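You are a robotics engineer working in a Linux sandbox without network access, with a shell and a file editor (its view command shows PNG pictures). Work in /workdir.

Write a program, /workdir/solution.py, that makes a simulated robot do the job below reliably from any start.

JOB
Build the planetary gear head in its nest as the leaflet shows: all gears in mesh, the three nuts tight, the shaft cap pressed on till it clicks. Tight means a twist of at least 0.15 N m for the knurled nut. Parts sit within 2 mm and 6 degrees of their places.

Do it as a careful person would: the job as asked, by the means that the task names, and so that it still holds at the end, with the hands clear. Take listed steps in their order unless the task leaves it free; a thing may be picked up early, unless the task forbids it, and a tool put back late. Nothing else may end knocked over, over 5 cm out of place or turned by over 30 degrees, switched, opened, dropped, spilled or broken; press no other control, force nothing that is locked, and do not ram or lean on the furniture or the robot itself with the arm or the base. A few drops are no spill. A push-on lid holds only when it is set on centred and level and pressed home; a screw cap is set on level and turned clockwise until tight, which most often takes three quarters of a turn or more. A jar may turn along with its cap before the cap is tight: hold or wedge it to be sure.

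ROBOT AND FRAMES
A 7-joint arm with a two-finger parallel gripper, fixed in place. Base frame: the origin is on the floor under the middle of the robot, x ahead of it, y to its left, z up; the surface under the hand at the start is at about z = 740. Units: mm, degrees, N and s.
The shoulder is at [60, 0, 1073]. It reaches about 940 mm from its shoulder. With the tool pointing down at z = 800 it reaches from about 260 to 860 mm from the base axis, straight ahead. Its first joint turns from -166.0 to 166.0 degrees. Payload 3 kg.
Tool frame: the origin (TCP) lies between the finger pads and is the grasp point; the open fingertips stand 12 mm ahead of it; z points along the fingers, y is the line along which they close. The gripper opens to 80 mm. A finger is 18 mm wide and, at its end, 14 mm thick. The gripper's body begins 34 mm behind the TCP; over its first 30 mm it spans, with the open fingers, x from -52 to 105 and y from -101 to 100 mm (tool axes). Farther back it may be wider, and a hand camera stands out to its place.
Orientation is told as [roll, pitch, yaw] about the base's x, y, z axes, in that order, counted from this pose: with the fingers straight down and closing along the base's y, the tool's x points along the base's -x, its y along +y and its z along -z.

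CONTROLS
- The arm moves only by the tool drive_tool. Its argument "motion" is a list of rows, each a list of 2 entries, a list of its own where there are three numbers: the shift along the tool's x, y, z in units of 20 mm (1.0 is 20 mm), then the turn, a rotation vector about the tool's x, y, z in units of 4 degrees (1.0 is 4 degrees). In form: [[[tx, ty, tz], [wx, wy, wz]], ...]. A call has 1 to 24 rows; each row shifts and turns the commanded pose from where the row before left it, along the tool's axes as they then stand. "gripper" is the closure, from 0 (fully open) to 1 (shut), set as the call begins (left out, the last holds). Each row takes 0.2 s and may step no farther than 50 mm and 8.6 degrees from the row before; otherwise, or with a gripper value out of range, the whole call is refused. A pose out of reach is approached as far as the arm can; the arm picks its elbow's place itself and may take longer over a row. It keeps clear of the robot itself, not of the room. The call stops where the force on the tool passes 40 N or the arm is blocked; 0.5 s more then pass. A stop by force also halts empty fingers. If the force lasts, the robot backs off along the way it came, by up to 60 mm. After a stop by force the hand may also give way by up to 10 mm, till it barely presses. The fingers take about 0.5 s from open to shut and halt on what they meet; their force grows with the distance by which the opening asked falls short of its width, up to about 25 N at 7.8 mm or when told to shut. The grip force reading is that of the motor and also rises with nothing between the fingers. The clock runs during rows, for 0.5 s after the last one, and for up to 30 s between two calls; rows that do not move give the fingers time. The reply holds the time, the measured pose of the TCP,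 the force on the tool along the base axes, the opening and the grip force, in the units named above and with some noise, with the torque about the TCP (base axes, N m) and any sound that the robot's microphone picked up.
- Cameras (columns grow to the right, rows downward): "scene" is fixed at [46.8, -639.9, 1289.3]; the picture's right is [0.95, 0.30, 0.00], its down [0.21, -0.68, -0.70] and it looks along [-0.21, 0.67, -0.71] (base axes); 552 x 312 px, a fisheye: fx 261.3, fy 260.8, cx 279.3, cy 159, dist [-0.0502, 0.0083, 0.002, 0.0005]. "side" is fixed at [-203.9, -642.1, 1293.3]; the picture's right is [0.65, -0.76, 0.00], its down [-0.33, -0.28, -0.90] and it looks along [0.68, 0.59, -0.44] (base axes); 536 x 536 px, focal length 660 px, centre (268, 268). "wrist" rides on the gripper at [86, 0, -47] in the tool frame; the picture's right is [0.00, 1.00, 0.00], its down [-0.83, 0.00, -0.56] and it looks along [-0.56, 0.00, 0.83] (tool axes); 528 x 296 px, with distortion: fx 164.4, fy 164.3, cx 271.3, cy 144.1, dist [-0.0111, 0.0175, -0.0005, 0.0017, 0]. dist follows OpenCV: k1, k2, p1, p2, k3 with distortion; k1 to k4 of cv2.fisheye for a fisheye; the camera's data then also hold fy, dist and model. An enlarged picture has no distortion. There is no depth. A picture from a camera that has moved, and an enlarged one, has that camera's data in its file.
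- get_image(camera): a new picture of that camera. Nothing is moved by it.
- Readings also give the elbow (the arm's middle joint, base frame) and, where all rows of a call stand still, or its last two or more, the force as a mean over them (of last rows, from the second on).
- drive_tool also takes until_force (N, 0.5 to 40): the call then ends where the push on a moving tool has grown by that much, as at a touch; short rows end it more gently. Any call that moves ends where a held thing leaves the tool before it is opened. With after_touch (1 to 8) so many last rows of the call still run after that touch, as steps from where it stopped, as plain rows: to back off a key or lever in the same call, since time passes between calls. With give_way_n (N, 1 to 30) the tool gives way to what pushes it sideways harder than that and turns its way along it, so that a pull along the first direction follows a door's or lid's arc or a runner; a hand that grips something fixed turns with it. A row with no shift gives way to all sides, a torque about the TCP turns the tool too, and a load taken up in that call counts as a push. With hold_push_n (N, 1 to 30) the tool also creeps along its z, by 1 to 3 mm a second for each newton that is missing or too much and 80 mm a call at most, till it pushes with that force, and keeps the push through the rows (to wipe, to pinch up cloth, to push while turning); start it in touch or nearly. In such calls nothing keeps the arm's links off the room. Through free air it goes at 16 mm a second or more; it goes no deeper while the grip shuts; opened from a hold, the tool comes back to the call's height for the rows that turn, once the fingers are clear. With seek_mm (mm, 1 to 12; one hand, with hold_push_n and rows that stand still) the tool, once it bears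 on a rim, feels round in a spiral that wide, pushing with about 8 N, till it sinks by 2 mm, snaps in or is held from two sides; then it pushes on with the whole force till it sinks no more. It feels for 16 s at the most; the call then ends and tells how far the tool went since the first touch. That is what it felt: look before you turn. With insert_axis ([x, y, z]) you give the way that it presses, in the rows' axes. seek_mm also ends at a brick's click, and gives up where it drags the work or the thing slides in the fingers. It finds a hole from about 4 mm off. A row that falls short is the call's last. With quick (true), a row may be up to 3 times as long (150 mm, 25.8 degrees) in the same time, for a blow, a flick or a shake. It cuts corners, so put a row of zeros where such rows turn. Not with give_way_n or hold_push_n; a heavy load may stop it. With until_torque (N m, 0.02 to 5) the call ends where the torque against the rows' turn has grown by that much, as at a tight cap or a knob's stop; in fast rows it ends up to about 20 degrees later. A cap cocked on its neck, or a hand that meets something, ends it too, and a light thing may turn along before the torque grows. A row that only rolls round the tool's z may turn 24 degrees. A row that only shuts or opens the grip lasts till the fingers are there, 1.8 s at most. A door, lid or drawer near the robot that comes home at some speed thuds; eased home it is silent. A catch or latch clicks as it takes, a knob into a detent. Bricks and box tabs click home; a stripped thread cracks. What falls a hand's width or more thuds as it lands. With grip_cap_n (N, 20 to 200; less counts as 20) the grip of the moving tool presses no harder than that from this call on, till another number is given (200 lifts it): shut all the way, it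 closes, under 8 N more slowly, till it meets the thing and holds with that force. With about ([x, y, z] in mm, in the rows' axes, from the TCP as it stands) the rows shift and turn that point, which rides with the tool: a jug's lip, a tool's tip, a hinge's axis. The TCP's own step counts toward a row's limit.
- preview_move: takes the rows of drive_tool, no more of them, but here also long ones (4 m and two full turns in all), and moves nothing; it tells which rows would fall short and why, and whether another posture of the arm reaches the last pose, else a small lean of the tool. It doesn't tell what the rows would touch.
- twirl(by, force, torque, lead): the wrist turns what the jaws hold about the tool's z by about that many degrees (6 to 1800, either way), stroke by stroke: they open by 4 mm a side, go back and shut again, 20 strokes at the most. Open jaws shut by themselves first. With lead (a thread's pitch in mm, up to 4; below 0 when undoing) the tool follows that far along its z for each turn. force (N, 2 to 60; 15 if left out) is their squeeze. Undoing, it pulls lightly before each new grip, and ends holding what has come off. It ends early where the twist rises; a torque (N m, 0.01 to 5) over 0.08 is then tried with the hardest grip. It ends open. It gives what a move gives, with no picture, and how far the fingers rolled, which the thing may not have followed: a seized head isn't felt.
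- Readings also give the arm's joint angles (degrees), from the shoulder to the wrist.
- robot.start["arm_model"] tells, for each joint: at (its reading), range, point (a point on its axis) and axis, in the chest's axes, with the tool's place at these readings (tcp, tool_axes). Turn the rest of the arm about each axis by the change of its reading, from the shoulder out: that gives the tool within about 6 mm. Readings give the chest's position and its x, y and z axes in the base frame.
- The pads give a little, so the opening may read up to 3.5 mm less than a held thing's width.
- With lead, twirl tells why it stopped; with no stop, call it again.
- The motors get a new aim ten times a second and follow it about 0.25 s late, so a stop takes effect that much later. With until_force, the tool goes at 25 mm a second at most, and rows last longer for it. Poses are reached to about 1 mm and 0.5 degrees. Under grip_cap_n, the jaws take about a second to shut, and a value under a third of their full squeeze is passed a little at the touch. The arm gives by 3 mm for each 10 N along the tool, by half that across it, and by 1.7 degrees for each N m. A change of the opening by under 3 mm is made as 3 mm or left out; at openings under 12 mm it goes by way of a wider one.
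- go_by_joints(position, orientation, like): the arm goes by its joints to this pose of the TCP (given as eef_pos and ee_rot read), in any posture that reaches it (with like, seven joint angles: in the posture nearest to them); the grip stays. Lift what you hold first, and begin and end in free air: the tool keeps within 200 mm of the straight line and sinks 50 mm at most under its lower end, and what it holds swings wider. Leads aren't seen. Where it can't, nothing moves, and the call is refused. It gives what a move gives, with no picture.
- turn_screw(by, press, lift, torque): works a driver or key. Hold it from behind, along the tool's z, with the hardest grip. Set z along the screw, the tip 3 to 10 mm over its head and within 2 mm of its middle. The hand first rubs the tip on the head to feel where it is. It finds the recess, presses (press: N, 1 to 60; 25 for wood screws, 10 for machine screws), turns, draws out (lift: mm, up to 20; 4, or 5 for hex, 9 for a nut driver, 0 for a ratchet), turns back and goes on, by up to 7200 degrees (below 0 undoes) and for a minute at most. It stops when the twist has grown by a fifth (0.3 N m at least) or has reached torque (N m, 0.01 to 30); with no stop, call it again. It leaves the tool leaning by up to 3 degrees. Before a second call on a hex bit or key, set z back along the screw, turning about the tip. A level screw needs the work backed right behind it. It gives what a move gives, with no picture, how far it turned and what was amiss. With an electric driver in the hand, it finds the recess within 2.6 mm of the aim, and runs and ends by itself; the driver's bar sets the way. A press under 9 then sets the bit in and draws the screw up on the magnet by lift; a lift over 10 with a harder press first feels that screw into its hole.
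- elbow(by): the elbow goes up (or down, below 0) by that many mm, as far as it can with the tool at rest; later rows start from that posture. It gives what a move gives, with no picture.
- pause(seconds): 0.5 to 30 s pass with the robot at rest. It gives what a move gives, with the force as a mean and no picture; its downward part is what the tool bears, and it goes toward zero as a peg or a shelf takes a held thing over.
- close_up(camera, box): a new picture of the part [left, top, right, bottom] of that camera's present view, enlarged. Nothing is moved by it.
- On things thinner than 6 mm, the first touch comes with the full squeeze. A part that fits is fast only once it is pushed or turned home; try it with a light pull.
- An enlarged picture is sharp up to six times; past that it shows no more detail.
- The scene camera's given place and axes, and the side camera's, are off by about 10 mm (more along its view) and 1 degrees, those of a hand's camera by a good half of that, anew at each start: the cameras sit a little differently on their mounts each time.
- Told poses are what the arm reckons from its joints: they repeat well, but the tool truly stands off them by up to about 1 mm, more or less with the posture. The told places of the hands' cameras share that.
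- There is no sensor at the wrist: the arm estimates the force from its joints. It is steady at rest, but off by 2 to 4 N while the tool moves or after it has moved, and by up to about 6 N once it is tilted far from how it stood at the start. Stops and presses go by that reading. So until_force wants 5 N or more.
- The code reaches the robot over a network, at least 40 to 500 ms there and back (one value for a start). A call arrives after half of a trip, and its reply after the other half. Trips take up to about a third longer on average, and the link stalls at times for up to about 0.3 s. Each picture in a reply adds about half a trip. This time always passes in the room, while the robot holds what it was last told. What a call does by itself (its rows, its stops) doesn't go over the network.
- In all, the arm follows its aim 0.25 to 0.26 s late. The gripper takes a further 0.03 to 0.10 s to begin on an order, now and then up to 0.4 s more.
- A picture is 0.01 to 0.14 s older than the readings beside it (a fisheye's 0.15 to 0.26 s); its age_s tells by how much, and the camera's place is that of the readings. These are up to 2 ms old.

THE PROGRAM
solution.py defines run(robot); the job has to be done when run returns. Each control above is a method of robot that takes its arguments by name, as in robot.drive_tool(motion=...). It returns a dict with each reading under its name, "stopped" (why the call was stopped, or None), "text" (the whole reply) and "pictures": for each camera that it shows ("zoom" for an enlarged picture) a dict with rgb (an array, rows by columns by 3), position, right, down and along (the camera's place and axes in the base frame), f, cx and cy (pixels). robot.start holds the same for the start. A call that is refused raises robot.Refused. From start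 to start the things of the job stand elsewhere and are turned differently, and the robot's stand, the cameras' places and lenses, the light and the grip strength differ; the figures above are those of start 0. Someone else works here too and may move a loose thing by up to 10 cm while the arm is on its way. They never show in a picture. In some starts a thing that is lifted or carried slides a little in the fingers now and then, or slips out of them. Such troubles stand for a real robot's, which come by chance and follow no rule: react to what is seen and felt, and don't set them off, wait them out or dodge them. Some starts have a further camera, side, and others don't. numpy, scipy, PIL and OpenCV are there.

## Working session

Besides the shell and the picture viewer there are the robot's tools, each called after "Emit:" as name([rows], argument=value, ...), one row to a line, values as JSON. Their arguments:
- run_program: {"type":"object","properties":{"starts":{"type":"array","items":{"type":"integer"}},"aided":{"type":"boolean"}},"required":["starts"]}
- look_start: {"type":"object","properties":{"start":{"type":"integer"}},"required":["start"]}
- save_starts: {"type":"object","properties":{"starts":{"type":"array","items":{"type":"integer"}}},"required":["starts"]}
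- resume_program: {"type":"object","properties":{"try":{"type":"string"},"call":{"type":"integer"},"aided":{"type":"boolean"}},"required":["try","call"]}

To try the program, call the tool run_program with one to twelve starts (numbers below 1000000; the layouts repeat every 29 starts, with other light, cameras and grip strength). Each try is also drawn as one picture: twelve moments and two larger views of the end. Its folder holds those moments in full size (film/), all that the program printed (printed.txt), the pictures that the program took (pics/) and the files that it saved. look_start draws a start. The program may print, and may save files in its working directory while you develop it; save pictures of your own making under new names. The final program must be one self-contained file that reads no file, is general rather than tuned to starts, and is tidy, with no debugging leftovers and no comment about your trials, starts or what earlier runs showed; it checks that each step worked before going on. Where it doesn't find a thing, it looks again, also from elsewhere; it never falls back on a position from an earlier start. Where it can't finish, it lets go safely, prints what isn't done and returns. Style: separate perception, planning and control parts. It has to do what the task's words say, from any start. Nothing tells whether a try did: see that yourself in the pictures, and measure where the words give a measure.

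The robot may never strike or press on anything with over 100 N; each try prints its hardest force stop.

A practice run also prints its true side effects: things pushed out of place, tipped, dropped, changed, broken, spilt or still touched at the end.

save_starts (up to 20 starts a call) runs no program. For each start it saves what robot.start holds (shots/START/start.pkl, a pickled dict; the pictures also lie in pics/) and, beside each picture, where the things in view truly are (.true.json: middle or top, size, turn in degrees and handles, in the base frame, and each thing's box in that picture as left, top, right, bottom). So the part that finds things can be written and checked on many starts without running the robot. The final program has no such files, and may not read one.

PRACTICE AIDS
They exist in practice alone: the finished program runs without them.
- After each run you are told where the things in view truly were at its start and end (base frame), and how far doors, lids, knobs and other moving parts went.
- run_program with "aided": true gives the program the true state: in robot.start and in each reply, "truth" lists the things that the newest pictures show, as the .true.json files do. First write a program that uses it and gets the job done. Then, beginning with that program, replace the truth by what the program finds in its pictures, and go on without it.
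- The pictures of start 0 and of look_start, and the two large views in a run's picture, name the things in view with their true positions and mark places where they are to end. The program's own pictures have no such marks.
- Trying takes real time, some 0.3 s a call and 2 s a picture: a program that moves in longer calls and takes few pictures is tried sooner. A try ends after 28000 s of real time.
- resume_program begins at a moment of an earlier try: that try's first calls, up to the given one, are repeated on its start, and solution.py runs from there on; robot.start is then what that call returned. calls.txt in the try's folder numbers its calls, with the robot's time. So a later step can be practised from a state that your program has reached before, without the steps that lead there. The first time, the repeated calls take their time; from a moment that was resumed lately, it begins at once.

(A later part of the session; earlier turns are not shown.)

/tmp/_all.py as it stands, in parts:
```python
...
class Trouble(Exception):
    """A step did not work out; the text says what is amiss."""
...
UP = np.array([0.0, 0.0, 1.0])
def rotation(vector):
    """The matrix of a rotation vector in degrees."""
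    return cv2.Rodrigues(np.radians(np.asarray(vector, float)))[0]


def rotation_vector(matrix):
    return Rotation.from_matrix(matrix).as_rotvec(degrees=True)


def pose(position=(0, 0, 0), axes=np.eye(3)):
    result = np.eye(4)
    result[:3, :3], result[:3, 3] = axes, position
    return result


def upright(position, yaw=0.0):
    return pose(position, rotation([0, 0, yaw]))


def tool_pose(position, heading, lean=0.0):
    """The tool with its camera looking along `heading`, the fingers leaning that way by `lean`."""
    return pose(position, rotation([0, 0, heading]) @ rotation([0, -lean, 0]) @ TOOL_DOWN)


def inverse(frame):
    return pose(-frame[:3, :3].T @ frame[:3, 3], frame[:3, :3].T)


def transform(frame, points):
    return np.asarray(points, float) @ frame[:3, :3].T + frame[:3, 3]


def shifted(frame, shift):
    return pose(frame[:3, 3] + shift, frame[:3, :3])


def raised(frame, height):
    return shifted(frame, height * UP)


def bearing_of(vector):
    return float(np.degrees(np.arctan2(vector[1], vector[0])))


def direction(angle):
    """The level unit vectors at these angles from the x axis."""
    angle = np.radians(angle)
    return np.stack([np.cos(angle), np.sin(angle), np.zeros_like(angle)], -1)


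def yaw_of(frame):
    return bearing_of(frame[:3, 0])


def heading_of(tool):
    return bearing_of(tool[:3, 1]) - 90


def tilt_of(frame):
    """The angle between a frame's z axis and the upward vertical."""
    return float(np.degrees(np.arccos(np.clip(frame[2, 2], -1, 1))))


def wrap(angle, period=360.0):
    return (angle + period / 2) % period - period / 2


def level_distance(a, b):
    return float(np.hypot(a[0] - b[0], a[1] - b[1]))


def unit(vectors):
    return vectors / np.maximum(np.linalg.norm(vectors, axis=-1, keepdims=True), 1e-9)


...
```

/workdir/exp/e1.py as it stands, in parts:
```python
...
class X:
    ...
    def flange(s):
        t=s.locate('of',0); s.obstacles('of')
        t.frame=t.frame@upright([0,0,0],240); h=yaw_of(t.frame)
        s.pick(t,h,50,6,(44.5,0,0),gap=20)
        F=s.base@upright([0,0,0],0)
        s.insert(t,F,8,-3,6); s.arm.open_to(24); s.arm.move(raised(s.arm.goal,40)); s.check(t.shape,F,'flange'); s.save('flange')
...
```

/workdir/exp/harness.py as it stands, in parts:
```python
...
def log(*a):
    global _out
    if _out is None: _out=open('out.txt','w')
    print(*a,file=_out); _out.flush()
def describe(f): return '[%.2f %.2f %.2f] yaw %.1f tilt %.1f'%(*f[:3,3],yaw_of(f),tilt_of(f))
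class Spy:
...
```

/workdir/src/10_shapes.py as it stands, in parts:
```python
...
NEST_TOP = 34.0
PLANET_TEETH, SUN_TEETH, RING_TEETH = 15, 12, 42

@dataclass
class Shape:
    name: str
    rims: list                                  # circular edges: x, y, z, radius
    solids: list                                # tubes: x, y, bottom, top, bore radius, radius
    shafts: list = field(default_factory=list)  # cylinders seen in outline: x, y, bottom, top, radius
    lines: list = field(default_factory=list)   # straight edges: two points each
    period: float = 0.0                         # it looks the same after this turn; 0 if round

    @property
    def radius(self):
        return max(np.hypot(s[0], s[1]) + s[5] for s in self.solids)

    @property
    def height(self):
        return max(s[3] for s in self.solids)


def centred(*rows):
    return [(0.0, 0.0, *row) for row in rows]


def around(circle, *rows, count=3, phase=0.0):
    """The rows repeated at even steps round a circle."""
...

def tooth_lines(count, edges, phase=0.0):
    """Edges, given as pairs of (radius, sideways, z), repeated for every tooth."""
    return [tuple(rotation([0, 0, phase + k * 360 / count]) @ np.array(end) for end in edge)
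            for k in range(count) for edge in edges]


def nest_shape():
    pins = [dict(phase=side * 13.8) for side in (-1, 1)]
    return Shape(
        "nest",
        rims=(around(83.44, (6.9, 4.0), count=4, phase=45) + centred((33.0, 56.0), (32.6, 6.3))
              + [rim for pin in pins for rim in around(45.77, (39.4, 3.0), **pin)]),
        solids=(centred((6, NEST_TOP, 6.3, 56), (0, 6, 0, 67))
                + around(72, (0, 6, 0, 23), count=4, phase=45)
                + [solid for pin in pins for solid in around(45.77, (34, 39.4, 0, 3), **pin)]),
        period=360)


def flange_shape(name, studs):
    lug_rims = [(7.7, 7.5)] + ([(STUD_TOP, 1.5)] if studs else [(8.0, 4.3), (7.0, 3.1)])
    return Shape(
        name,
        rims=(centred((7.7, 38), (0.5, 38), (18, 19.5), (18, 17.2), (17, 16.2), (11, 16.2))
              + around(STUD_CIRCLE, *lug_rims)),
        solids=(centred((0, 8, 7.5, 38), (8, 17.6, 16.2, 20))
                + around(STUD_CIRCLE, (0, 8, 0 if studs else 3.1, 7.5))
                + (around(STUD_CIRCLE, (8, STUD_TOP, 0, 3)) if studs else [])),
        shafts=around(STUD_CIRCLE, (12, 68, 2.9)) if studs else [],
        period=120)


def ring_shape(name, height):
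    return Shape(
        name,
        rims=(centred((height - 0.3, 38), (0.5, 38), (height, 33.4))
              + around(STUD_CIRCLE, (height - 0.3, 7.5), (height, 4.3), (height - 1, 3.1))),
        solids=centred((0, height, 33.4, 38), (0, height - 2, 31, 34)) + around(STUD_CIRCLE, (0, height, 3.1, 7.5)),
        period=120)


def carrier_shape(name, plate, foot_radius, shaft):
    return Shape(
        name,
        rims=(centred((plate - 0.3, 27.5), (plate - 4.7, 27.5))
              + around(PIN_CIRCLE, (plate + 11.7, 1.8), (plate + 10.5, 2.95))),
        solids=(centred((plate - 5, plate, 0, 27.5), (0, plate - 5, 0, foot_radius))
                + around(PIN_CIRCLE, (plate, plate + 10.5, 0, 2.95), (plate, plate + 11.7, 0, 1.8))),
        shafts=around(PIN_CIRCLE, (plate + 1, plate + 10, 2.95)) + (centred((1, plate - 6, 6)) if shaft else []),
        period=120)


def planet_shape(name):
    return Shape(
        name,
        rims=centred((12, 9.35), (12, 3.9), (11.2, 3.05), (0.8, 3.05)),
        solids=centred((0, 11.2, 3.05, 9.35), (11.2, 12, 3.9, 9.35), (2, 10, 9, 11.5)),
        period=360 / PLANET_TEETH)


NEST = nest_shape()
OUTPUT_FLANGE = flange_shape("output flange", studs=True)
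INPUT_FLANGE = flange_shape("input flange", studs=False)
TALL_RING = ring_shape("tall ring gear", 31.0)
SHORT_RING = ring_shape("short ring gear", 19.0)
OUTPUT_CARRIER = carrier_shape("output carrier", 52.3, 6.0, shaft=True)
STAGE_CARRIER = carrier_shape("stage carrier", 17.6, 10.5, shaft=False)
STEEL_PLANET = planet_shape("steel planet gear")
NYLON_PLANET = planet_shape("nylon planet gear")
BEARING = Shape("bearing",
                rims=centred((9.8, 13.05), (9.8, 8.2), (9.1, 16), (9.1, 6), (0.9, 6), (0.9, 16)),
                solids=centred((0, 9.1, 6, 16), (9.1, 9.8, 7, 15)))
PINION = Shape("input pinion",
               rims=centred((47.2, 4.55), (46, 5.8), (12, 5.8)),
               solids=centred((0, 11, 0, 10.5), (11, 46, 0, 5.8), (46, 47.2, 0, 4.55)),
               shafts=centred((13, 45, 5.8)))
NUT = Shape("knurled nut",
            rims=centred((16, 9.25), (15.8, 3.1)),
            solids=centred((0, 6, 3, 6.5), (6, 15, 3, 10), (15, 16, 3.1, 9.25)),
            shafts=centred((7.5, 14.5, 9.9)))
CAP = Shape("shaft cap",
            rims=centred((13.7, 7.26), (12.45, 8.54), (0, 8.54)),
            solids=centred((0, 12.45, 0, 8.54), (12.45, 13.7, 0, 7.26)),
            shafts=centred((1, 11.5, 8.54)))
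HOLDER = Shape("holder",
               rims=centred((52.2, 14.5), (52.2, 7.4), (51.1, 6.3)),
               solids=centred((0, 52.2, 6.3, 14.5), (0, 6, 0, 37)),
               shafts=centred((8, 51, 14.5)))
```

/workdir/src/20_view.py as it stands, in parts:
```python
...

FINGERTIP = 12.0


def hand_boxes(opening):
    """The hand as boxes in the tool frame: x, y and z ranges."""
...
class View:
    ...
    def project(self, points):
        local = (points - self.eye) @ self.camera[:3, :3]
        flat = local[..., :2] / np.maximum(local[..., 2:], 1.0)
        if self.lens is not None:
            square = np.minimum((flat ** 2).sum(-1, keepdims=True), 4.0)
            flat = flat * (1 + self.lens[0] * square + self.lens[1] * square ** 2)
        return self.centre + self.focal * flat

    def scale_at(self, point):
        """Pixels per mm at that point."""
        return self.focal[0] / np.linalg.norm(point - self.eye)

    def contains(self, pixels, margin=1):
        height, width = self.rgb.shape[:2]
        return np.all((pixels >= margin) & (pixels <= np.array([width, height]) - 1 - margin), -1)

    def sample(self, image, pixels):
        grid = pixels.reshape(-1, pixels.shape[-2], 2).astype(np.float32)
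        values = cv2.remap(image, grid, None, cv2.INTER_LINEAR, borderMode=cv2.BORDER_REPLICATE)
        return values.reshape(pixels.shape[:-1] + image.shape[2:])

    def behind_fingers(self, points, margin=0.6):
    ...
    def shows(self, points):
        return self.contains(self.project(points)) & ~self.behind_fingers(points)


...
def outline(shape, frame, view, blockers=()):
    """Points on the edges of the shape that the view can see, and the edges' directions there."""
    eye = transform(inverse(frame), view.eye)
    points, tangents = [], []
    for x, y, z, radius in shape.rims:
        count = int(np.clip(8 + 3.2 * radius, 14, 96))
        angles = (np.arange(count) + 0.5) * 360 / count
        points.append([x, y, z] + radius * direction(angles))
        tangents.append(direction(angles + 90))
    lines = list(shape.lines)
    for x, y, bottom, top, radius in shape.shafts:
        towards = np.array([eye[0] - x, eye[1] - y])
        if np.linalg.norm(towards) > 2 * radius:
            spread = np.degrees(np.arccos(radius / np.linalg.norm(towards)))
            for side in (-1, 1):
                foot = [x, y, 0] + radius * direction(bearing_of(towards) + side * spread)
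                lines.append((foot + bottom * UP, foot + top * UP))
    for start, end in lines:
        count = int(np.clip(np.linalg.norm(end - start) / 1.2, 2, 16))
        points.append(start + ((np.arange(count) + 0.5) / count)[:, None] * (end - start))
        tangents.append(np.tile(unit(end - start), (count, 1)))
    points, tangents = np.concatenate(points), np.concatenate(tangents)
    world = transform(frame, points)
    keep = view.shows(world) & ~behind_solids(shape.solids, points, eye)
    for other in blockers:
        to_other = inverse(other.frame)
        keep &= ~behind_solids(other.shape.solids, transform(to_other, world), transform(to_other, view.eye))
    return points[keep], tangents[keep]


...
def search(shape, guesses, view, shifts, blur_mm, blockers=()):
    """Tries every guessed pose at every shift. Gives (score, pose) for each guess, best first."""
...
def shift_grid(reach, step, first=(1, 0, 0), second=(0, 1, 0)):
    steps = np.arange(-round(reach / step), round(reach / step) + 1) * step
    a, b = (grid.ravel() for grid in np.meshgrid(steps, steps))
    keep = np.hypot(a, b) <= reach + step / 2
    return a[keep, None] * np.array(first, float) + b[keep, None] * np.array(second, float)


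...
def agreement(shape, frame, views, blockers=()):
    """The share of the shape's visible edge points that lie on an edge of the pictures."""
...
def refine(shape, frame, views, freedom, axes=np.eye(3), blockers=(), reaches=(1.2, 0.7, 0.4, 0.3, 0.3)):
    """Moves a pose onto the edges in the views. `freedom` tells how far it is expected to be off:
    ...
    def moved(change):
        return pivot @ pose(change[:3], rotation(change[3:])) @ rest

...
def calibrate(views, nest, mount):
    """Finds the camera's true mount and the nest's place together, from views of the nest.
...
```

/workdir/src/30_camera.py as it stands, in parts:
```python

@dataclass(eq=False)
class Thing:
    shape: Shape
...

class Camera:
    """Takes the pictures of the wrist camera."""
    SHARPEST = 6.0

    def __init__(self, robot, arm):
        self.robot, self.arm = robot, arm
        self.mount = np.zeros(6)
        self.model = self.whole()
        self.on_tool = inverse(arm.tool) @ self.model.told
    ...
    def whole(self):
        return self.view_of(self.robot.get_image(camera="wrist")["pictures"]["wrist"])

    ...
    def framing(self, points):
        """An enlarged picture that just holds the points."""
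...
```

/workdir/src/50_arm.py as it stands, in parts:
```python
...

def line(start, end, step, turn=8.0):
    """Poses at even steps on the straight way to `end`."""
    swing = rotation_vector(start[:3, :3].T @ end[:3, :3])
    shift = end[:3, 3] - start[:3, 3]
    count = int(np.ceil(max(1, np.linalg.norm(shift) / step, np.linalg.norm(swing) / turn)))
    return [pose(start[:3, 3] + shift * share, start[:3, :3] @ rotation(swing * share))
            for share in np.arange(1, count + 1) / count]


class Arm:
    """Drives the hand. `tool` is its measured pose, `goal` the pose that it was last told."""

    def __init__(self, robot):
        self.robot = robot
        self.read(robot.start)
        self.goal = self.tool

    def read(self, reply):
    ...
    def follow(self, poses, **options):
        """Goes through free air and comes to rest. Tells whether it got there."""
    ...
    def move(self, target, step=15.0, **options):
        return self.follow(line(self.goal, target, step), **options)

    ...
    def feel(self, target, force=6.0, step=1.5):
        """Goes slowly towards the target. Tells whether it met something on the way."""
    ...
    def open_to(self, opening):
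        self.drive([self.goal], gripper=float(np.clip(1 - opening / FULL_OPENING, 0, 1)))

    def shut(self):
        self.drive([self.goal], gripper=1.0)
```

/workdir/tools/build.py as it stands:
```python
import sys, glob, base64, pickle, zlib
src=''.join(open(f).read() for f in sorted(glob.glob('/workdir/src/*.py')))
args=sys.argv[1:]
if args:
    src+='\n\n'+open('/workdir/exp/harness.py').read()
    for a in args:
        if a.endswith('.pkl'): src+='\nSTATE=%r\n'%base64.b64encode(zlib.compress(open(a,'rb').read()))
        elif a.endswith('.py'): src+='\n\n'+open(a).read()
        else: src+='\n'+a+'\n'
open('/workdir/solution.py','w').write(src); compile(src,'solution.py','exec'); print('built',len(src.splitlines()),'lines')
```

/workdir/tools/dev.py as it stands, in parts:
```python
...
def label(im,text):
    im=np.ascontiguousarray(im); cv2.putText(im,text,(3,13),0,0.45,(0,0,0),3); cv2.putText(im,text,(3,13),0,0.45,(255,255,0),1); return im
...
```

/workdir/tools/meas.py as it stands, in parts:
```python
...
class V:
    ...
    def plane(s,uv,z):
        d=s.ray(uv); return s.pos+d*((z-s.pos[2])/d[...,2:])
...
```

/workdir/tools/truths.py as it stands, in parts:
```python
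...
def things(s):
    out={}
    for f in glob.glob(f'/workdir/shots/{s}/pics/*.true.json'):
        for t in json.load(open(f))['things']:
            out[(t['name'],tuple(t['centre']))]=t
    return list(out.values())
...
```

View /workdir/view/a.png

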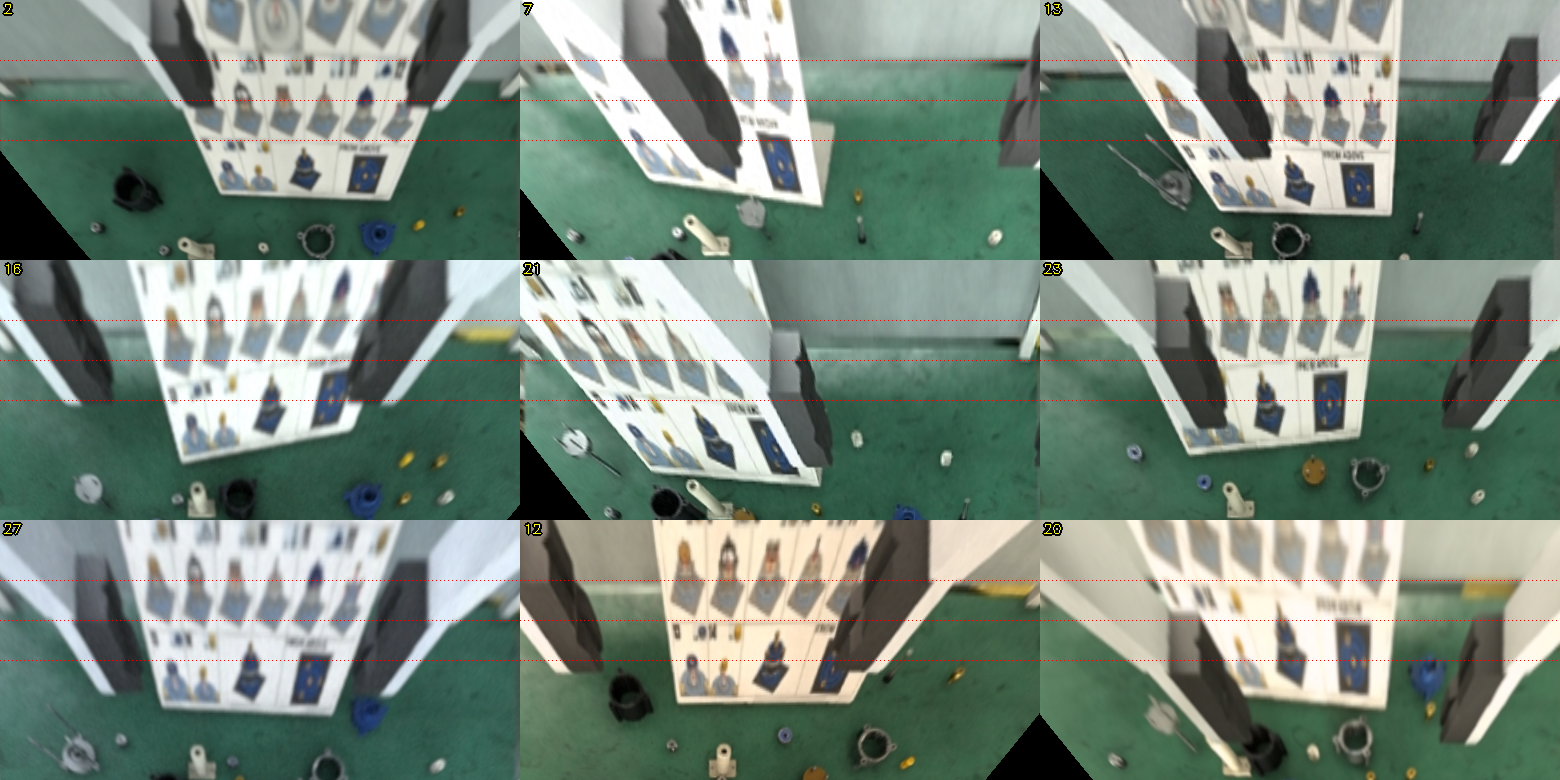

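```bash
cd /workdir; mkdir -p old; cp -r src old/src_a; python3 - <<'EOF'
import re
s=open('src/10_shapes.py').read()
s=s[:s.index('def tooth_lines')]+s[s.index('def nest_shape'):]
s=s.replace("""    name: str
    rims: list """,'''    name: str
    colour: str
    rims: list ''')
s=s.replace("""    lines: list = field(default_factory=list)   # straight edges: two points each
""","")
s=s.replace("""0 if round
""","""0 if round
    rests: tuple = (0,)                         # the tilts at which it comes to rest on a table
""")
s=s.replace("@dataclass\nclass Shape","@dataclass(eq=False)\nclass Shape")
s=s.replace('''        return max(s[3] for s in self.solids)
''','''        return max(s[3] for s in self.solids)

    def lowest(self, tilt):
        """The height of the lowest point over the shape's origin, at that tilt."""
        sine, cosine = np.sin(np.radians(tilt)), np.cos(np.radians(tilt))
        return min(z * cosine - (np.hypot(x, y) + radius) * sine
                   for x, y, bottom, top, _, radius in self.solids for z in (bottom, top))
''')
s=s.replace('''        "nest",
''','''        "nest", "blue",
''')
s=s.replace("def flange_shape(name, studs):","def flange_shape(name, colour, studs):").replace("def ring_shape(name, height):","def ring_shape(name, colour, height):").replace("def carrier_shape(name, plate, foot_radius, shaft):","def carrier_shape(name, colour, plate, foot_radius, shaft, lying):").replace("def planet_shape(name):","def planet_shape(name, colour):")
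s=s.replace("        name,\n","        name, colour,\n")
s=s.replace("""if shaft else []),
        period=120)""","""if shaft else []),
        period=120, rests=(0, lying))""")
s=s.replace("period=360 / PLANET_TEETH)","period=360 / PLANET_TEETH, rests=(0, 90))")
s=s[:s.index('NEST = nest_shape()')]+'''NEST = nest_shape()
OUTPUT_FLANGE = flange_shape("output flange", "grey", studs=True)
INPUT_FLANGE = flange_shape("input flange", "blue", studs=False)
TALL_RING = ring_shape("tall ring gear", "black", 31.0)
SHORT_RING = ring_shape("short ring gear", "grey", 19.0)
OUTPUT_CARRIER = carrier_shape("output carrier", "grey", 52.3, 6.0, shaft=True, lying=65)
STAGE_CARRIER = carrier_shape("stage carrier", "brass", 17.6, 10.5, shaft=False, lying=36)
STEEL_PLANET = planet_shape("steel planet gear", "grey")
NYLON_PLANET = planet_shape("nylon planet gear", "white")
BEARING = Shape("bearing", "blue and bright",
                rims=centred((9.8, 13.05), (9.8, 8.2), (9.1, 16), (9.1, 6), (0.9, 6), (0.9, 16)),
                solids=centred((0, 9.1, 6, 16), (9.1, 9.8, 7, 15)),
                rests=(0, 90))
PINION = Shape("input pinion", "black and bright",
               rims=centred((47.2, 4.55), (46, 5.8), (12, 5.8)),
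               solids=centred((0, 11, 0, 10.5), (11, 46, 0, 5.8), (46, 47.2, 0, 4.55)),
               shafts=centred((13, 45, 5.8)),
               rests=(0, 97))
NUT = Shape("knurled nut", "brass",
            rims=centred((16, 9.25), (15.8, 3.1), (0.2, 6.5), (0.2, 3.1)),
            solids=centred((0, 6, 3, 6.5), (6, 15, 3, 10), (15, 16, 3.1, 9.25)),
            shafts=centred((7.5, 14.5, 9.9), (0.5, 5.5, 6.5)),
            rests=(0, 60, 90, 180))
CAP = Shape("shaft cap", "yellow",
            rims=centred((13.7, 7.26), (12.45, 8.54), (0, 8.54), (0, 6.3)),
            solids=centred((0, 11, 6, 8.54), (11, 12.45, 0, 8.54), (12.45, 13.7, 0, 7.26)),
            shafts=centred((1, 11.5, 8.54)),
            rests=(0, 90, 180))
HOLDER = Shape("holder", "white",
               rims=centred((52.2, 14.5), (52.2, 7.4), (51.1, 6.3)),
               solids=centred((0, 52.2, 6.3, 14.5), (0, 6, 0, 37)),
               shafts=centred((8, 51, 14.5)))


@dataclass(eq=False)
class Thing:
    shape: Shape
    frame: np.ndarray

    @property
    def position(self):
        return self.frame[:3, 3]

    @property
    def middle(self):
        return transform(self.frame, self.shape.height / 2 * UP)

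    def hull(self, margin=0.0):
        """Points round its foot and its top."""
        ring = (self.shape.radius + margin) * direction(np.arange(0, 360, 30))
        return transform(self.frame, np.concatenate([ring, ring + self.shape.height * UP]))

    def circles(self):
        """For each of its solids, points round the solid's two ends."""
        ring = direction(np.arange(0, 360, 15))
        return [transform(self.frame, [[x, y, z] + radius * ring for z in (bottom, top)])
                for x, y, bottom, top, _, radius in self.shape.solids]
'''
open('src/10_shapes.py','w').write(s)

s=open('src/20_view.py').read()
s=s.replace("    lines = list(shape.lines)\n","")
s=s.replace('''                lines.append((foot + bottom * UP, foot + top * UP))
    for start, end in lines:
        count = int(np.clip(np.linalg.norm(end - start) / 1.2, 2, 16))
        points.append(start + ((np.arange(count) + 0.5) / count)[:, None] * (end - start))
        tangents.append(np.tile(unit(end - start), (count, 1)))
''','''                heights = np.linspace(bottom, top, int(np.clip((top - bottom) / 1.2, 2, 16)))
                points.append(foot + heights[:, None] * UP)
                tangents.append(np.tile(UP, (len(heights), 1)))
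''')
s=s.replace('''    def scale_at(self, point):''','''    def ground(self, pixels, height):
        """Where the rays through the pixels meet a level plane."""
        flat = seen = (pixels - self.centre) / self.focal
        for _ in range(0 if self.lens is None else 5):
            flat = seen / self.stretch(flat)
        rays = np.concatenate([flat, np.ones_like(flat[..., :1])], -1) @ self.camera[:3, :3].T
        return self.eye + rays * (height - self.eye[2]) / np.minimum(rays[..., 2:], -0.05)

    def pixels(self):
        height, width = self.rgb.shape[:2]
        return np.dstack(np.meshgrid(np.arange(width), np.arange(height))).astype(float)

    def scale_at(self, point):''')
s=s.replace('''        if self.lens is not None:
            square = np.minimum((flat ** 2).sum(-1, keepdims=True), 4.0)
            flat = flat * (1 + self.lens[0] * square + self.lens[1] * square ** 2)
        return self.centre + self.focal * flat
''','''        return self.centre + self.focal * (flat if self.lens is None else flat * self.stretch(flat))

    def stretch(self, flat):
        square = np.minimum((flat ** 2).sum(-1, keepdims=True), 4.0)
        return 1 + self.lens[0] * square + self.lens[1] * square ** 2
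''')
open('src/20_view.py','w').write(s)

s=open('src/30_camera.py').read()
s='\n\n'+s[s.index('class Camera'):]
open('src/30_camera.py','w').write(s)
EOF
cat > src/15_bench.py <<'EOF'


# ======================================================================================
# The bench: what is known to stand where
# ======================================================================================

FAR = 30.0
LEAFLET_LEAN, LEAFLET_HEIGHT, LEAFLET_DEPTH = 25.0, 285.0, 230.0
WALL_BEHIND_NEST, WALL_HEIGHT = 520.0, 520.0


class Block:
    """A convex solid that stands on the table, given by its faces: outward normal and offset."""

    def __init__(self, frame, faces):
        faces = np.array(faces, float)
        self.normals = faces[:, :3] @ frame[:3, :3].T
        self.offsets = faces[:, 3] + self.normals @ frame[:3, 3]

    def gap(self, points):
        return float((points @ self.normals.T - self.offsets).max(1).min())

    def headroom(self, points, margin):
        outside = points @ self.normals.T - self.offsets - margin
        roofs = self.normals[:, 2] > 0.1
        over = outside[np.all(outside[:, ~roofs] < 0, 1)]
        return float((over[:, roofs] / self.normals[roofs, 2]).max(1).min(initial=FAR))

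    def hides(self, points, eye, margin):
        rates = (points - eye) @ self.normals.T
        shares = (self.offsets + margin - self.normals @ eye) / np.where(np.abs(rates) < 1e-6, 1e-6, rates)
        enters, leaves = np.where(rates < 0, shares, 0).max(-1), np.where(rates >= 0, shares, 1).min(-1)
        return enters < np.minimum(leaves, 1)


def leaflet_block(foot, half_width):
    """The leaflet on its stand; `foot` is the middle of its front edge, with x pointing back."""
    lean = np.radians(LEAFLET_LEAN)
    return Block(foot, [(-np.cos(lean), 0, np.sin(lean), 0), (0, 0, 1, LEAFLET_HEIGHT), (1, 0, 0, LEAFLET_DEPTH),
                        (0, 1, 0, half_width), (0, -1, 0, half_width)])


def wall_block(nest):
    return Block(nest, [(-1, 0, 0, -WALL_BEHIND_NEST), (0, 0, 1, WALL_HEIGHT)])


def columns_of(things):
    """The things as upright tubes that stand on the table: x, y, top, bore radius, radius."""
    columns = []
    for thing in things:
        slope = np.sin(np.radians(tilt_of(thing.frame)))
        for x, y, bottom, top, bore, radius in thing.shape.solids:
            if slope < 0.1:
                ends = transform(thing.frame, [[x, y, bottom], [x, y, top]])
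                columns.append((*ends[1, :2], ends[:, 2].max() + slope * radius, bore if bore > 10 else -FAR, radius))
                continue
            rim = max(radius - 6, 0) * direction(np.arange(0, 360, 15 if radius > 6 else 360))
            for z in np.linspace(top, bottom, 2 + int((top - bottom) / 6)):
                columns += [(*point[:2], point[2] + slope * min(radius, 6), -FAR, min(radius, 6))
                            for point in transform(thing.frame, np.concatenate([rim, rim / 2]) + [x, y, z])]
    return np.array(columns).reshape(-1, 5)


class Obstacles:
    """Measures how far points are from things and blocks. Nothing can be passed from below."""

    def __init__(self, things, blocks=()):
        self.columns, self.blocks = columns_of(things), blocks

    def offsets(self, points):
        """For the points and the columns near each other: the gaps sideways and upwards."""
        points = points[points[:, 2] < self.columns[:, 2].max(initial=0) + FAR]
        low, high = points[:, :2].min(0, initial=1e4) - FAR, points[:, :2].max(0, initial=-1e4) + FAR
        middles, radii = self.columns[:, :2], self.columns[:, 4:]
        x, y, top, bore, radius = self.columns[np.all((middles + radii > low) & (middles - radii < high), 1)].T
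        out = np.hypot(points[:, :1] - x, points[:, 1:2] - y)
        return np.maximum(out - radius, bore - out), points[:, 2:] - top

    def gap(self, points):
        aside, above = self.offsets(points)
        gaps = np.where((aside > 0) & (above > 0), np.hypot(aside, above), np.maximum(aside, above))
        return min([float(gaps.min(initial=FAR))] + [block.gap(points) - 8 for block in self.blocks])

    def headroom(self, points, margin):
        """How far the points can sink till they meet something that is within the margin sideways."""
        aside, above = self.offsets(points)
        return min([float(above[aside < margin].min(initial=FAR))]
                   + [block.headroom(points, margin + 8) for block in self.blocks])


@dataclass
class Bench:
    table: float = 740.0
    nest: np.ndarray = None
    blocks: list = field(default_factory=list)
    fixed: list = field(default_factory=list)    # the nest, the holder and the parts built in
    loose: list = field(default_factory=list)    # the parts seen lying about
    wanted: list = field(default_factory=list)   # the shapes of all parts not yet built in

    @property
    def base(self):
        """The frame of the gear head, at the foot of its output flange."""
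        return raised(self.nest, NEST_TOP)

    @property
    def loose_top(self):
        """No loose part reaches above this, wherever it has been moved."""
        return self.table + max([shape.height for shape in self.wanted] + [20.0]) + 6

    def obstacles(self, without=None):
        return Obstacles([thing for thing in self.fixed + self.loose if thing is not without], self.blocks)
EOF
cat > src/25_find.py <<'EOF'


# ======================================================================================
# Perception: finding the nest, the leaflet and the parts on the green mat
# ======================================================================================

def colours(view):
    """For each pixel, on a log scale: red over green, blue over green, and green."""
    logs = np.log(cv2.GaussianBlur(view.rgb.astype(np.float32), (0, 0), 0.7) + 8)
    return np.dstack([logs[..., 0] - logs[..., 1], logs[..., 2] - logs[..., 1], logs[..., 1]])


def plan_grid(frame, xs, ys):
    """A grid of points in a frame's level plane; rows run along its x."""
    x, y = np.meshgrid(xs, ys, indexing="ij")
    return transform(frame, np.dstack([x, y, np.zeros_like(x)]))


def from_above(view, mask, grid):
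    """A mask of the picture, laid onto the grid."""
    return (view.sample(mask.astype(np.float32), view.project(grid)) > 0.5) & view.shows(grid)


def spot_nest(view, table):
    """The middle of the largest blue disc, if it has the size of the nest."""
    red, blue, _ = np.moveaxis(colours(view), 2, 0)
    steps = np.arange(-700.0, 700.0, 3.0)
    grid = plan_grid(upright([*view.eye[:2], table + NEST_TOP]), steps, steps)
    disc = from_above(view, ndimage.binary_fill_holes((blue - red > 0.6) & (blue > 0.1)), grid)
    depth = 3 * ndimage.distance_transform_edt(disc)
    if not 45 < depth.max() < 75:
        return None
    return grid[np.unravel_index(depth.argmax(), depth.shape)] - NEST_TOP * UP


def fit_nest(view, spot):
    guesses = [upright(spot, yaw) for yaw in range(0, 360, 5)]
    nest = search(NEST, guesses, view, shift_grid(20, 1.5), 1.3)[0][1]
    nest = refine(NEST, nest, [view], [5, 5, 8, 1, 1, 3], reaches=(3, 2, 1.5, 1, 0.7))
    return upright(nest[:3, 3], yaw_of(nest)) if agreement(NEST, nest, [view]) > 0.25 else None


def mat_colour(view, nest):
    """The mat's colour, taken from a ring round the nest."""
    distance = np.linalg.norm(view.ground(view.pixels(), nest[2, 3]) - nest[:3, 3], axis=-1)
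    return np.median(colours(view)[(distance > 100) & (distance < 190)], axis=0)


def off_mat(view, mat):
    """How surely each pixel shows something else than the mat, from 0 to 1."""
    red, blue, _ = np.moveaxis(colours(view) - mat, 2, 0)
    return np.clip(np.maximum(red - 0.13, blue - 0.22) / 0.14, 0, 1).astype(np.float32)


def find_leaflet(view, mat, nest):
    """The leaflet's stand, from the near edge of the large pale patch behind the nest."""
    step = 2.0
    xs, ys = np.arange(110, 480, step), np.arange(-420, 420, step)
    patch = from_above(view, off_mat(view, mat) > 0.5, plan_grid(nest, xs, ys))
    patch = cv2.morphologyEx(ndimage.binary_fill_holes(patch).astype(np.uint8), cv2.MORPH_OPEN, np.ones((9, 9)))
    seen = patch.any(0)
    starts = patch[1:] > patch[:-1]
    edge = np.array([(xs[row + 1], ys[column]) for row, column in np.argwhere(starts & seen)]).reshape(-1, 2)
    best = np.zeros(len(edge), bool)
    for angle in np.arange(-30, 30.1, 0.5):
        along = edge @ direction(angle)[:2]
        counts, bins = np.histogram(along, np.arange(0, 700, 2.0))
        near = np.abs(along - bins[ndimage.uniform_filter1d(counts, 3).argmax()] - 1) < 3.5
        best = near if near.sum() > best.sum() else best
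    if best.sum() * step < 200:
        return None
    slope, offset = np.polyfit(edge[best, 1], edge[best, 0], 1)
    foot = nest @ upright([offset, 0, 0], -np.degrees(np.arctan(slope)))
    ys = np.arange(-450, 450, step)
    strip = from_above(view, off_mat(view, mat) > 0.5, plan_grid(foot, np.arange(6.0, 15.0), ys)).mean(0) > 0.5
    runs, _ = ndimage.label(strip)
    ends = ys[runs == np.bincount(runs[strip]).argmax()][[0, -1]]
    return foot @ upright([0, ends.mean(), 0]), (ends[1] - ends[0]) / 2


def paint(mask, thing, project):
    """Draws the outline of a thing, filled, into a mask."""
    def fill(points, value):
        cv2.fillConvexPoly(mask, cv2.convexHull(np.round(points * 8).astype(np.int32)), value, shift=3)

    for (*_, bore, radius), ends in zip(thing.shape.solids, thing.circles()):
        pixels = np.clip(project(ends), -2000, 3000)
        fill(pixels.reshape(-1, 2), 1)
        if bore > 20:
            middles = pixels.mean(1, keepdims=True)
            holes = (middles + (pixels - middles) * bore / radius).astype(np.float32)
            area, hole = cv2.intersectConvexConvex(*holes)
            if area > 0:
                fill(hole.reshape(-1, 2), 0)
    return mask


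def silhouette(view, things, margin=0.0):
    """Where the things are in the picture, widened by so many mm."""
    covered = np.zeros(view.rgb.shape[:2], bool)
    for thing in things:
        if (thing.middle - view.eye) @ view.camera[:3, 2] > thing.shape.radius:
            mask = paint(np.zeros(covered.shape, np.uint8), thing, view.project)
            if mask.any():
                width = margin * view.scale_at(thing.middle) + (1.5 if margin else 0)
                covered |= cv2.distanceTransform(1 - mask, cv2.DIST_L2, 3) <= width
    return covered


def explained(view, bench, things):
    """Which pixels show the fingers, the leaflet, the wall or these things."""
    ground = view.ground(view.pixels(), bench.table)
    mask = view.behind_fingers(ground, 2.5) | silhouette(view, things, 3.0)
    for block in bench.blocks:
        mask |= block.hides(ground, view.eye, 6.0)
    return mask


def new_patches(view, mat, bench, widest_angle):
    """The patches of a part's size that nothing known explains, as points on the table; the largest first."""
    unknown = (off_mat(view, mat) > 0.5) & ~explained(view, bench, bench.fixed + bench.loose)
    labels, count = ndimage.label(ndimage.binary_closing(unknown, np.ones((3, 3))), np.ones((3, 3)))
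    patches = []
    for index, box in enumerate(ndimage.find_objects(labels)):
        pixels = np.argwhere(labels[box] == index + 1)[:, ::-1] + [box[1].start, box[0].start]
        points = view.ground(pixels.astype(float), bench.table)
        middle = points.mean(0)
        cell = np.cross(*(view.ground(pixels.mean(0) + np.eye(2), bench.table)
                          - view.ground(pixels.mean(0), bench.table)))
        area = len(pixels) * abs(cell[2])
        angle = np.degrees(np.arccos(unit(view.eye - middle)[2]))
        if area > 90 and np.ptp(points, axis=0).max() < 330 and angle < widest_angle and view.contains(pixels).all():
            patches.append((area, points))
    return [points for _, points in sorted(patches, key=lambda patch: -patch[0])]
EOF
cat > src/40_plan.py <<'EOF'


# ======================================================================================
# Planning: reach, clearance and ways
# ======================================================================================

SHOULDER = np.array([60.0, 0.0, 1073.0])
WRIST_BEHIND, WRIST_ASIDE = 207.0, 88.0
WRIST_NEAREST, WRIST_EASY, WRIST_FARTHEST = 228.0, 706.0, 716.0
HEADING_MIDDLE, HEADING_SPAN = 45.0, 150.0
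TRAVEL_MARGIN, TRAVEL_HEADROOM = 16.0, 12.0
TRAVEL_STEP, UPRIGHT_STEP = 30.0, 18.0


def azimuth_of(point):
    return bearing_of(point - SHOULDER)


def wrist_of(tool):
    axis = tool[:3, 2]
    behind = tool[:3, 3] - WRIST_BEHIND * axis
    outward = direction(azimuth_of(behind))
    return behind - WRIST_ASIDE * unit(outward - (outward @ axis) * axis)


def stretch_of(tool):
    """How far the arm must stretch from the shoulder to the wrist for this pose."""
    return float(np.linalg.norm(wrist_of(tool) - SHOULDER))


def split_pose(tool):
    """A tool pose as its heading, counted from the arm's azimuth, and the tilt laid over that."""
    across = np.cross(-UP, tool[:3, 2])
    tilt = unit(across) * np.degrees(np.arctan2(np.linalg.norm(across), -tool[2, 2]))
    heading = heading_of(pose(axes=rotation(-tilt) @ tool[:3, :3]))
    return HEADING_MIDDLE + wrap(heading - azimuth_of(tool[:3, 3]) - HEADING_MIDDLE), tilt


def lean_of(tool):
    return 180 - tilt_of(tool)


def wrist_turn(tool):
    """How far the last joint stands from the middle of its range."""
    return abs(split_pose(tool)[0] - HEADING_MIDDLE)


def reachable(tool, farthest=WRIST_FARTHEST):
    return WRIST_NEAREST <= stretch_of(tool) <= farthest and wrist_turn(tool) <= HEADING_SPAN - lean_of(tool) / 3


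def leaned_into_reach(tool):
    """The pose, leaned towards or away from the robot by as little as its reach needs."""
    across = direction(azimuth_of(tool[:3, 3]) + 90) * (1 if stretch_of(tool) < WRIST_NEAREST else -1)
    for lean in range(46):
        leaned = pose(tool[:3, 3], rotation(lean * across) @ tool[:3, :3])
        if WRIST_NEAREST <= stretch_of(leaned) <= WRIST_FARTHEST:
            return leaned
    return tool


def box_points(box, step):
    """Points on the edges and the front face of a box."""
    ticks = [np.linspace(low, high, int(np.ceil((high - low) / step)) + 1) for low, high in box]
    grid = np.stack(np.meshgrid(*ticks), -1).reshape(-1, 3)
    sides = (grid == np.array(box)[:, 0]) | (grid == np.array(box)[:, 1])
    return grid[(sides.sum(1) >= 2) | (grid[:, 2] == box[2][1])]


def finger_points(opening):
    return np.concatenate([box_points(box, 4) for box in hand_boxes(opening)[:6]])


BODY_POINTS = np.concatenate(
    [box_points(box, 6) for box in hand_boxes(0)[6:7] + hand_boxes(0)[9:]]
    + [box_points(box, 14) for box in hand_boxes(0)[7:9] + [((-55, 55), (-55, 55), (-290, -130))]])


def hand_points(opening):
    """Points on the hand and the wrist, in the tool frame."""
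    return np.concatenate([finger_points(opening), BODY_POINTS])


def swept_points(tool, points):
    """The hand's points at that pose, with points along the underside of the forearm."""
    wrist = wrist_of(tool)
    along = wrist + np.arange(0, 241, 40)[:, None] * unit(SHOULDER - wrist)
    sides = 65 * np.array([-UP, direction(azimuth_of(wrist) + 90), direction(azimuth_of(wrist) - 90)])
    return np.concatenate([transform(tool, points), (along[:, None] + sides).reshape(-1, 3)])


def line(start, end, step, turn=8.0):
    """Poses at even steps on the straight way to `end`."""
    swing = rotation_vector(start[:3, :3].T @ end[:3, :3])
    shift = end[:3, 3] - start[:3, 3]
    count = int(np.ceil(max(1, np.linalg.norm(shift) / step, np.linalg.norm(swing) / turn)))
    return [pose(start[:3, 3] + shift * share, start[:3, :3] @ rotation(swing * share))
            for share in np.arange(1, count + 1) / count]


def arc(start, end, height, dip):
    """Poses on a level way round the robot, drawn in towards it by `dip` in the middle."""
    ends = []
    for tool in (start, end):
        heading, tilt = split_pose(tool)
        ends.append(np.array([azimuth_of(tool[:3, 3]), level_distance(tool[:3, 3], SHOULDER), heading, *tilt]))
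    change = ends[1] - ends[0]
    length = np.hypot(np.radians(change[0]) * max(ends[0][1], ends[1][1]), abs(change[1]) + 2 * dip)
    turn = np.hypot(change[0] + change[2], np.linalg.norm(change[3:]))
    poses = []
    for share in np.linspace(0, 1, 1 + int(np.ceil(max(1, length / TRAVEL_STEP, turn / 7.5)))):
        azimuth, radius, heading, *tilt = ends[0] + share * change
        place = SHOULDER + max(radius - dip * np.sin(np.pi * share), min(radius, 340)) * direction(azimuth)
        level = tool_pose([*place[:2], height], azimuth + heading)
        poses.append(leaned_into_reach(pose(level[:3, 3], rotation(tilt) @ level[:3, :3])))
    return poses


def plan_way(start, end, points, bench):
    """Poses that take the hand's points up, across all obstacles and down to `end`."""
    obstacles = bench.obstacles()
    ways = []
    for dip in (0, 90, 180):
        height = max(start[2, 3], end[2, 3])
        for _ in range(6):
            across = arc(start, end, height, dip)
            clouds = [swept_points(tool, points) for tool in across]
            lacking = TRAVEL_HEADROOM - min(min(obstacles.headroom(cloud, TRAVEL_MARGIN),
                                                cloud[:, 2].min() - bench.loose_top) for cloud in clouds)
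            if lacking <= 0:
                ways.append((height + dip / 3, across))
                break
            height += lacking + 0.5
        if ways and ways[0][0] < max(start[2, 3], end[2, 3], bench.table + 200) + 1:
            break
    if not ways:
        raise Trouble("there is no free way for the arm")
    across = min(ways, key=lambda way: way[0])[1]
    rise = [leaned_into_reach(tool) for tool in line(start, across[0], UPRIGHT_STEP)]
    sink = [leaned_into_reach(tool) for tool in line(across[-1], end, UPRIGHT_STEP)[:-1]] + [end]
    poses = [start]
    for tool in rise + rise[-1:] + across[1:] + across[-1:] + sink:
        poses += line(poses[-1], tool, TRAVEL_STEP * 1.3, 8.4)
    return poses[1:]


def look_from_above(point, height, start, opening, bench, headings=None, lean=-20.0):
    """A free pose, if there is one, that has the camera so high over the point."""
    obstacles, points = bench.obstacles(), hand_points(opening)
    options = []
    for heading in azimuth_of(point) + np.arange(-90, 181, 30) if headings is None else headings:
        tool = tool_pose([0, 0, 0], heading, lean)
        tool = shifted(tool, point + height * UP - transform(tool, CAMERA_ON_TOOL))
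        cloud = swept_points(tool, points)
        if reachable(tool, WRIST_EASY) and obstacles.gap(cloud) > 15 and cloud[:, 2].min() > bench.loose_top + 5:
            options.append((abs(split_pose(tool)[0] - split_pose(start)[0]), tool))
    return min(options, key=lambda option: option[0])[1] if options else None
EOF
python3 - <<'EOF'
s=open('/workdir/src/20_view.py').read()
s=s.replace("FINGERTIP = 12.0\n","FINGERTIP = 12.0\nCAMERA_ON_TOOL = np.array([86.0, 0.0, -47.0])\n")
open('/workdir/src/20_view.py','w').write(s)
s=open('/workdir/src/50_arm.py').read()
s=s[:s.index('def line(')]+s[s.index('class Arm'):]
open('/workdir/src/50_arm.py','w').write(s)
EOF
cat > exp/d1.py <<'EOF'
class D:
    def __init__(s,robot):
        s.robot=Spy(robot); s.arm=Arm(s.robot); s.camera=Camera(s.robot,s.arm); s.bench=Bench(wanted=[OUTPUT_FLANGE]); s.rec=[]
    def keep(s,tag,v,*extra): s.rec.append((tag,v.rgb,dict(position=v.told[:3,3],right=v.told[:3,0],down=v.told[:3,1],along=v.told[:3,2],f=v.focal[0],fy=v.focal[1],cx=v.centre[0]+.5,cy=v.centre[1]+.5,dist=v.lens),v.tool,v.opening,extra)); return v
    def travel(s,T):
        t=time.process_time(); way=plan_way(s.arm.goal,T,hand_points(s.arm.opening),s.bench); t=time.process_time()-t
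        if not s.arm.follow(way): raise Trouble('travel stopped')
        log('travel',len(way),'cpu %.2f'%t,'J',s.arm.joints,'miss',(inverse(T)@s.arm.tool)[:3,3])
    def go(s):
        a,b,c=s.arm,s.bench,s.camera
        az=azimuth_of(a.tool[:3,3]); P=[*(SHOULDER+400*direction(az))[:2],1080]
        a.read(s.robot.go_by_joints(position=P,orientation=[0,0,az],like=[az,-30,0,145,0,65,0])); a.goal=a.tool; log(a.joints)
        for az in (az,0,55,-55,110,-110):
            s.travel(tool_pose([*(SHOULDER+400*direction(az))[:2],1080],az))
            v=s.keep('over',c.whole()); spot=spot_nest(v,b.table)
            if spot is None: continue
            nest=fit_nest(s.keep('nest',c.framing(Thing(NEST,upright(spot)).hull(15))),spot)
            if nest is not None: break
        log('nest',describe(nest)); b.nest=upright([*nest[:2,3],b.table],yaw_of(nest)); s.mat=mat_colour(v,b.nest); log('mat',s.mat)
        b.fixed=[Thing(NEST,b.nest)]; b.blocks=[wall_block(b.nest)]
        az=azimuth_of(b.nest[:3,3]); top=b.base[:3,3]
        s.travel(tool_pose(top+75*UP,az)); a.shut(); a.move(tool_pose(top+30*UP,az)); hit=a.feel(tool_pose(top,az),6,2.0)
        b.table=a.tool[2,3]-FINGERTIP-NEST_TOP; log('touch',hit,b.table,a.force); b.nest=upright([*nest[:2,3],b.table],yaw_of(nest)); top=b.base[:3,3]
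        a.move(raised(a.goal,70)); a.open_to(80); views=[]
        for h in (-90,0,90,180):
            s.travel(tool_pose(top+direction(az+h)*35+UP*100,az+h)); views.append(s.keep('cal',c.framing(Thing(NEST,b.nest).hull(0))))
        t=time.process_time(); c.mount,b.nest=calibrate(views,b.nest,c.mount); b.fixed=[Thing(NEST,b.nest)]
        log('cal',c.mount,describe(b.nest),['%.2f'%agreement(NEST,b.nest,[v]) for v in views],'cpu %.1f'%(time.process_time()-t))
        for v in views: log('   ',describe(inverse(b.nest)@refine(NEST,b.nest,[v],[1,1,1,0,0,1])))
        s.travel(tool_pose(transform(b.nest,[170,0,370]),yaw_of(b.nest),-15)); v=s.keep('leaflet',c.whole())
        foot,half=find_leaflet(v,s.mat,b.nest); log('leaflet',describe(inverse(b.nest)@foot),half); b.blocks.append(leaflet_block(foot,half))
        s.state=dict(mount=c.mount,bench=(b.table,b.nest,foot,half),mat=s.mat)
        for x,y in ((-50,-380),(-50,0),(-50,380),(220,380),(130,60),(220,-380)):
            p=transform(b.nest,[x,y,0]); r=level_distance(p,SHOULDER); p=p+direction(azimuth_of(p))*(np.clip(r,340,730)-r)
            T=look_from_above(p,300,a.goal,80,b)
            if T is None: log('no pose',x,y); continue
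            s.travel(T); v=s.keep('station',c.whole()); t=time.process_time(); ps=new_patches(v,s.mat,b,45); log('patches',len(ps),'cpu %.2f'%(time.process_time()-t))
            for p in ps:
                m=p.mean(0); s.keep('patch',c.framing(m+(p-m)*1.15+unit(p-m)*8),p)
        for T in (tool_pose(transform(b.nest,[0,-200,150]),0,50),tool_pose(transform(b.nest,[500,-300,150]),0,0)):
            st=inverse(a.goal)@T; log(s.robot.preview_move(motion=[[(st[:3,3]/20).tolist(),(rotation_vector(st[:3,:3])/4).tolist()]]))
def run(robot):
    d=D(robot); d.state=None
    try: d.go()
    except Exception: log(traceback.format_exc())
    pickle.dump((d.state,d.rec),open('rec.pkl','wb'))
EOF
python3 tools/build.py exp/d1.py
```

```text
built 1150 lines
```

Emit:
run_program(starts=[4,10])

```text
start 4: the program ran to its end; ended at 49 s after 19 calls; force stops 0; side effects: none; picture: runs/024_start4/film.png
truly, at the start (base frame, mm): output flange middle [288.0, 475.0, 776.0], turned 123.0 degrees; gear head bearing middle [261.0, 582.0, 745.0], turned 126.0 degrees; gear head bearing middle [452.0, 643.0, 745.0], turned -3.0 degrees; output carrier middle [384.0, 335.0, 778.0], turned 142.0 degrees; stage carrier middle [610.0, 377.0, 755.0], turned -55.0 degrees; tall ring gear middle [163.0, 818.0, 755.0], turned 81.0 degrees; short ring gear middle [519.0, 447.0, 749.0], turned -68.0 degrees; steel planet gear middle [157.0, 542.0, 746.0], turned -177.0 degrees; steel planet gear middle [167.0, 472.0, 746.0], turned -150.0 degrees; steel planet gear middle [58.0, 614.0, 746.0], turned -169.0 degrees; nylon planet gear middle [639.0, 86.0, 746.0], turned -79.0 degrees; nylon planet gear middle [438.0, 285.0, 746.0], turned 48.0 degrees; nylon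 planet gear middle [844.0, 147.0, 746.0], turned -132.0 degrees; input pinion middle [697.0, 150.0, 763.0], turned 132.0 degrees; input flange middle [645.0, 249.0, 749.0], turned -177.0 degrees; knurled nut middle [472.0, 66.0, 748.0], turned -78.0 degrees
truly, at the end (base frame, mm): output flange middle [288.0, 475.0, 776.0], turned 123.0 degrees; gear head bearing middle [261.0, 582.0, 745.0], turned 126.0 degrees; gear head bearing middle [452.0, 643.0, 745.0], turned -3.0 degrees; output carrier middle [384.0, 335.0, 778.0], turned 142.0 degrees; stage carrier middle [610.0, 377.0, 755.0], turned -55.0 degrees; tall ring gear middle [163.0, 818.0, 755.0], turned 81.0 degrees; short ring gear middle [519.0, 447.0, 749.0], turned -68.0 degrees; steel planet gear middle [157.0, 542.0, 746.0], turned -177.0 degrees; steel planet gear middle [167.0, 472.0, 746.0], turned -150.0 degrees; steel planet gear middle [58.0, 614.0, 746.0], turned -169.0 degrees; nylon planet gear middle [639.0, 86.0, 746.0], turned -79.0 degrees; nylon planet gear middle [438.0, 285.0, 746.0], turned 48.0 degrees; nylon planet gear middle [844.0, 147.0, 746.0], turned -132.0 degrees; input pinion middle [697.0, 150.0, 763.0], turned 132.0 degrees; input flange middle [645.0, 249.0, 749.0], turned -177.0 degrees; knurled nut middle [472.0, 66.0, 748.0], turned -78.0 degrees

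start 10: the program ran to its end; ended at 98 s after 84 calls; force stops 0; side effects: none; picture: runs/024_start10/film.png
truly, at the start (base frame, mm): output flange middle [169.0, 376.0, 776.0], turned -43.0 degrees; gear head bearing middle [122.0, 652.0, 745.0], turned 143.0 degrees; gear head bearing middle [17.0, 653.0, 745.0], turned 1.0 degrees; output carrier middle [443.0, 509.0, 772.0], turned -93.0 degrees; stage carrier middle [235.0, 290.0, 755.0], turned 39.0 degrees; tall ring gear middle [195.0, 743.0, 755.0], turned -68.0 degrees; short ring gear middle [665.0, 315.0, 749.0], turned 130.0 degrees; steel planet gear middle [93.0, 462.0, 746.0], turned -20.0 degrees; steel planet gear middle [60.0, 775.0, 746.0], turned 92.0 degrees; steel planet gear middle [359.0, 585.0, 746.0], turned 89.0 degrees; nylon planet gear middle [470.0, 195.0, 746.0], turned -57.0 degrees; nylon planet gear middle [361.0, 160.0, 746.0], turned -177.0 degrees; nylon planet gear middle [385.0, 246.0, 746.0], turned -82.0 degrees; input pinion middle [350.0, 316.0, 763.0], turned 17.0 degrees; input flange middle [645.0, 45.0, 749.0], turned 156.0 degrees; knurled nut middle [301.0, 213.0, 748.0], turned -21.0 degrees
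truly, at the end (base frame, mm): output flange middle [169.0, 376.0, 776.0], turned -43.0 degrees; gear head bearing middle [122.0, 652.0, 745.0], turned 143.0 degrees; gear head bearing middle [17.0, 653.0, 745.0], turned 1.0 degrees; output carrier middle [443.0, 509.0, 772.0], turned -93.0 degrees; stage carrier middle [235.0, 290.0, 755.0], turned 39.0 degrees; tall ring gear middle [195.0, 743.0, 755.0], turned -68.0 degrees; short ring gear middle [665.0, 315.0, 749.0], turned 130.0 degrees; steel planet gear middle [93.0, 462.0, 746.0], turned -20.0 degrees; steel planet gear middle [60.0, 775.0, 746.0], turned 92.0 degrees; steel planet gear middle [359.0, 585.0, 746.0], turned 89.0 degrees; nylon planet gear middle [470.0, 195.0, 746.0], turned -57.0 degrees; nylon planet gear middle [361.0, 160.0, 746.0], turned -177.0 degrees; nylon planet gear middle [385.0, 246.0, 746.0], turned -82.0 degrees; input pinion middle [350.0, 316.0, 763.0], turned 17.0 degrees; input flange middle [645.0, 45.0, 749.0], turned 156.0 degrees; knurled nut middle [301.0, 213.0, 748.0], turned -21.0 degrees
```

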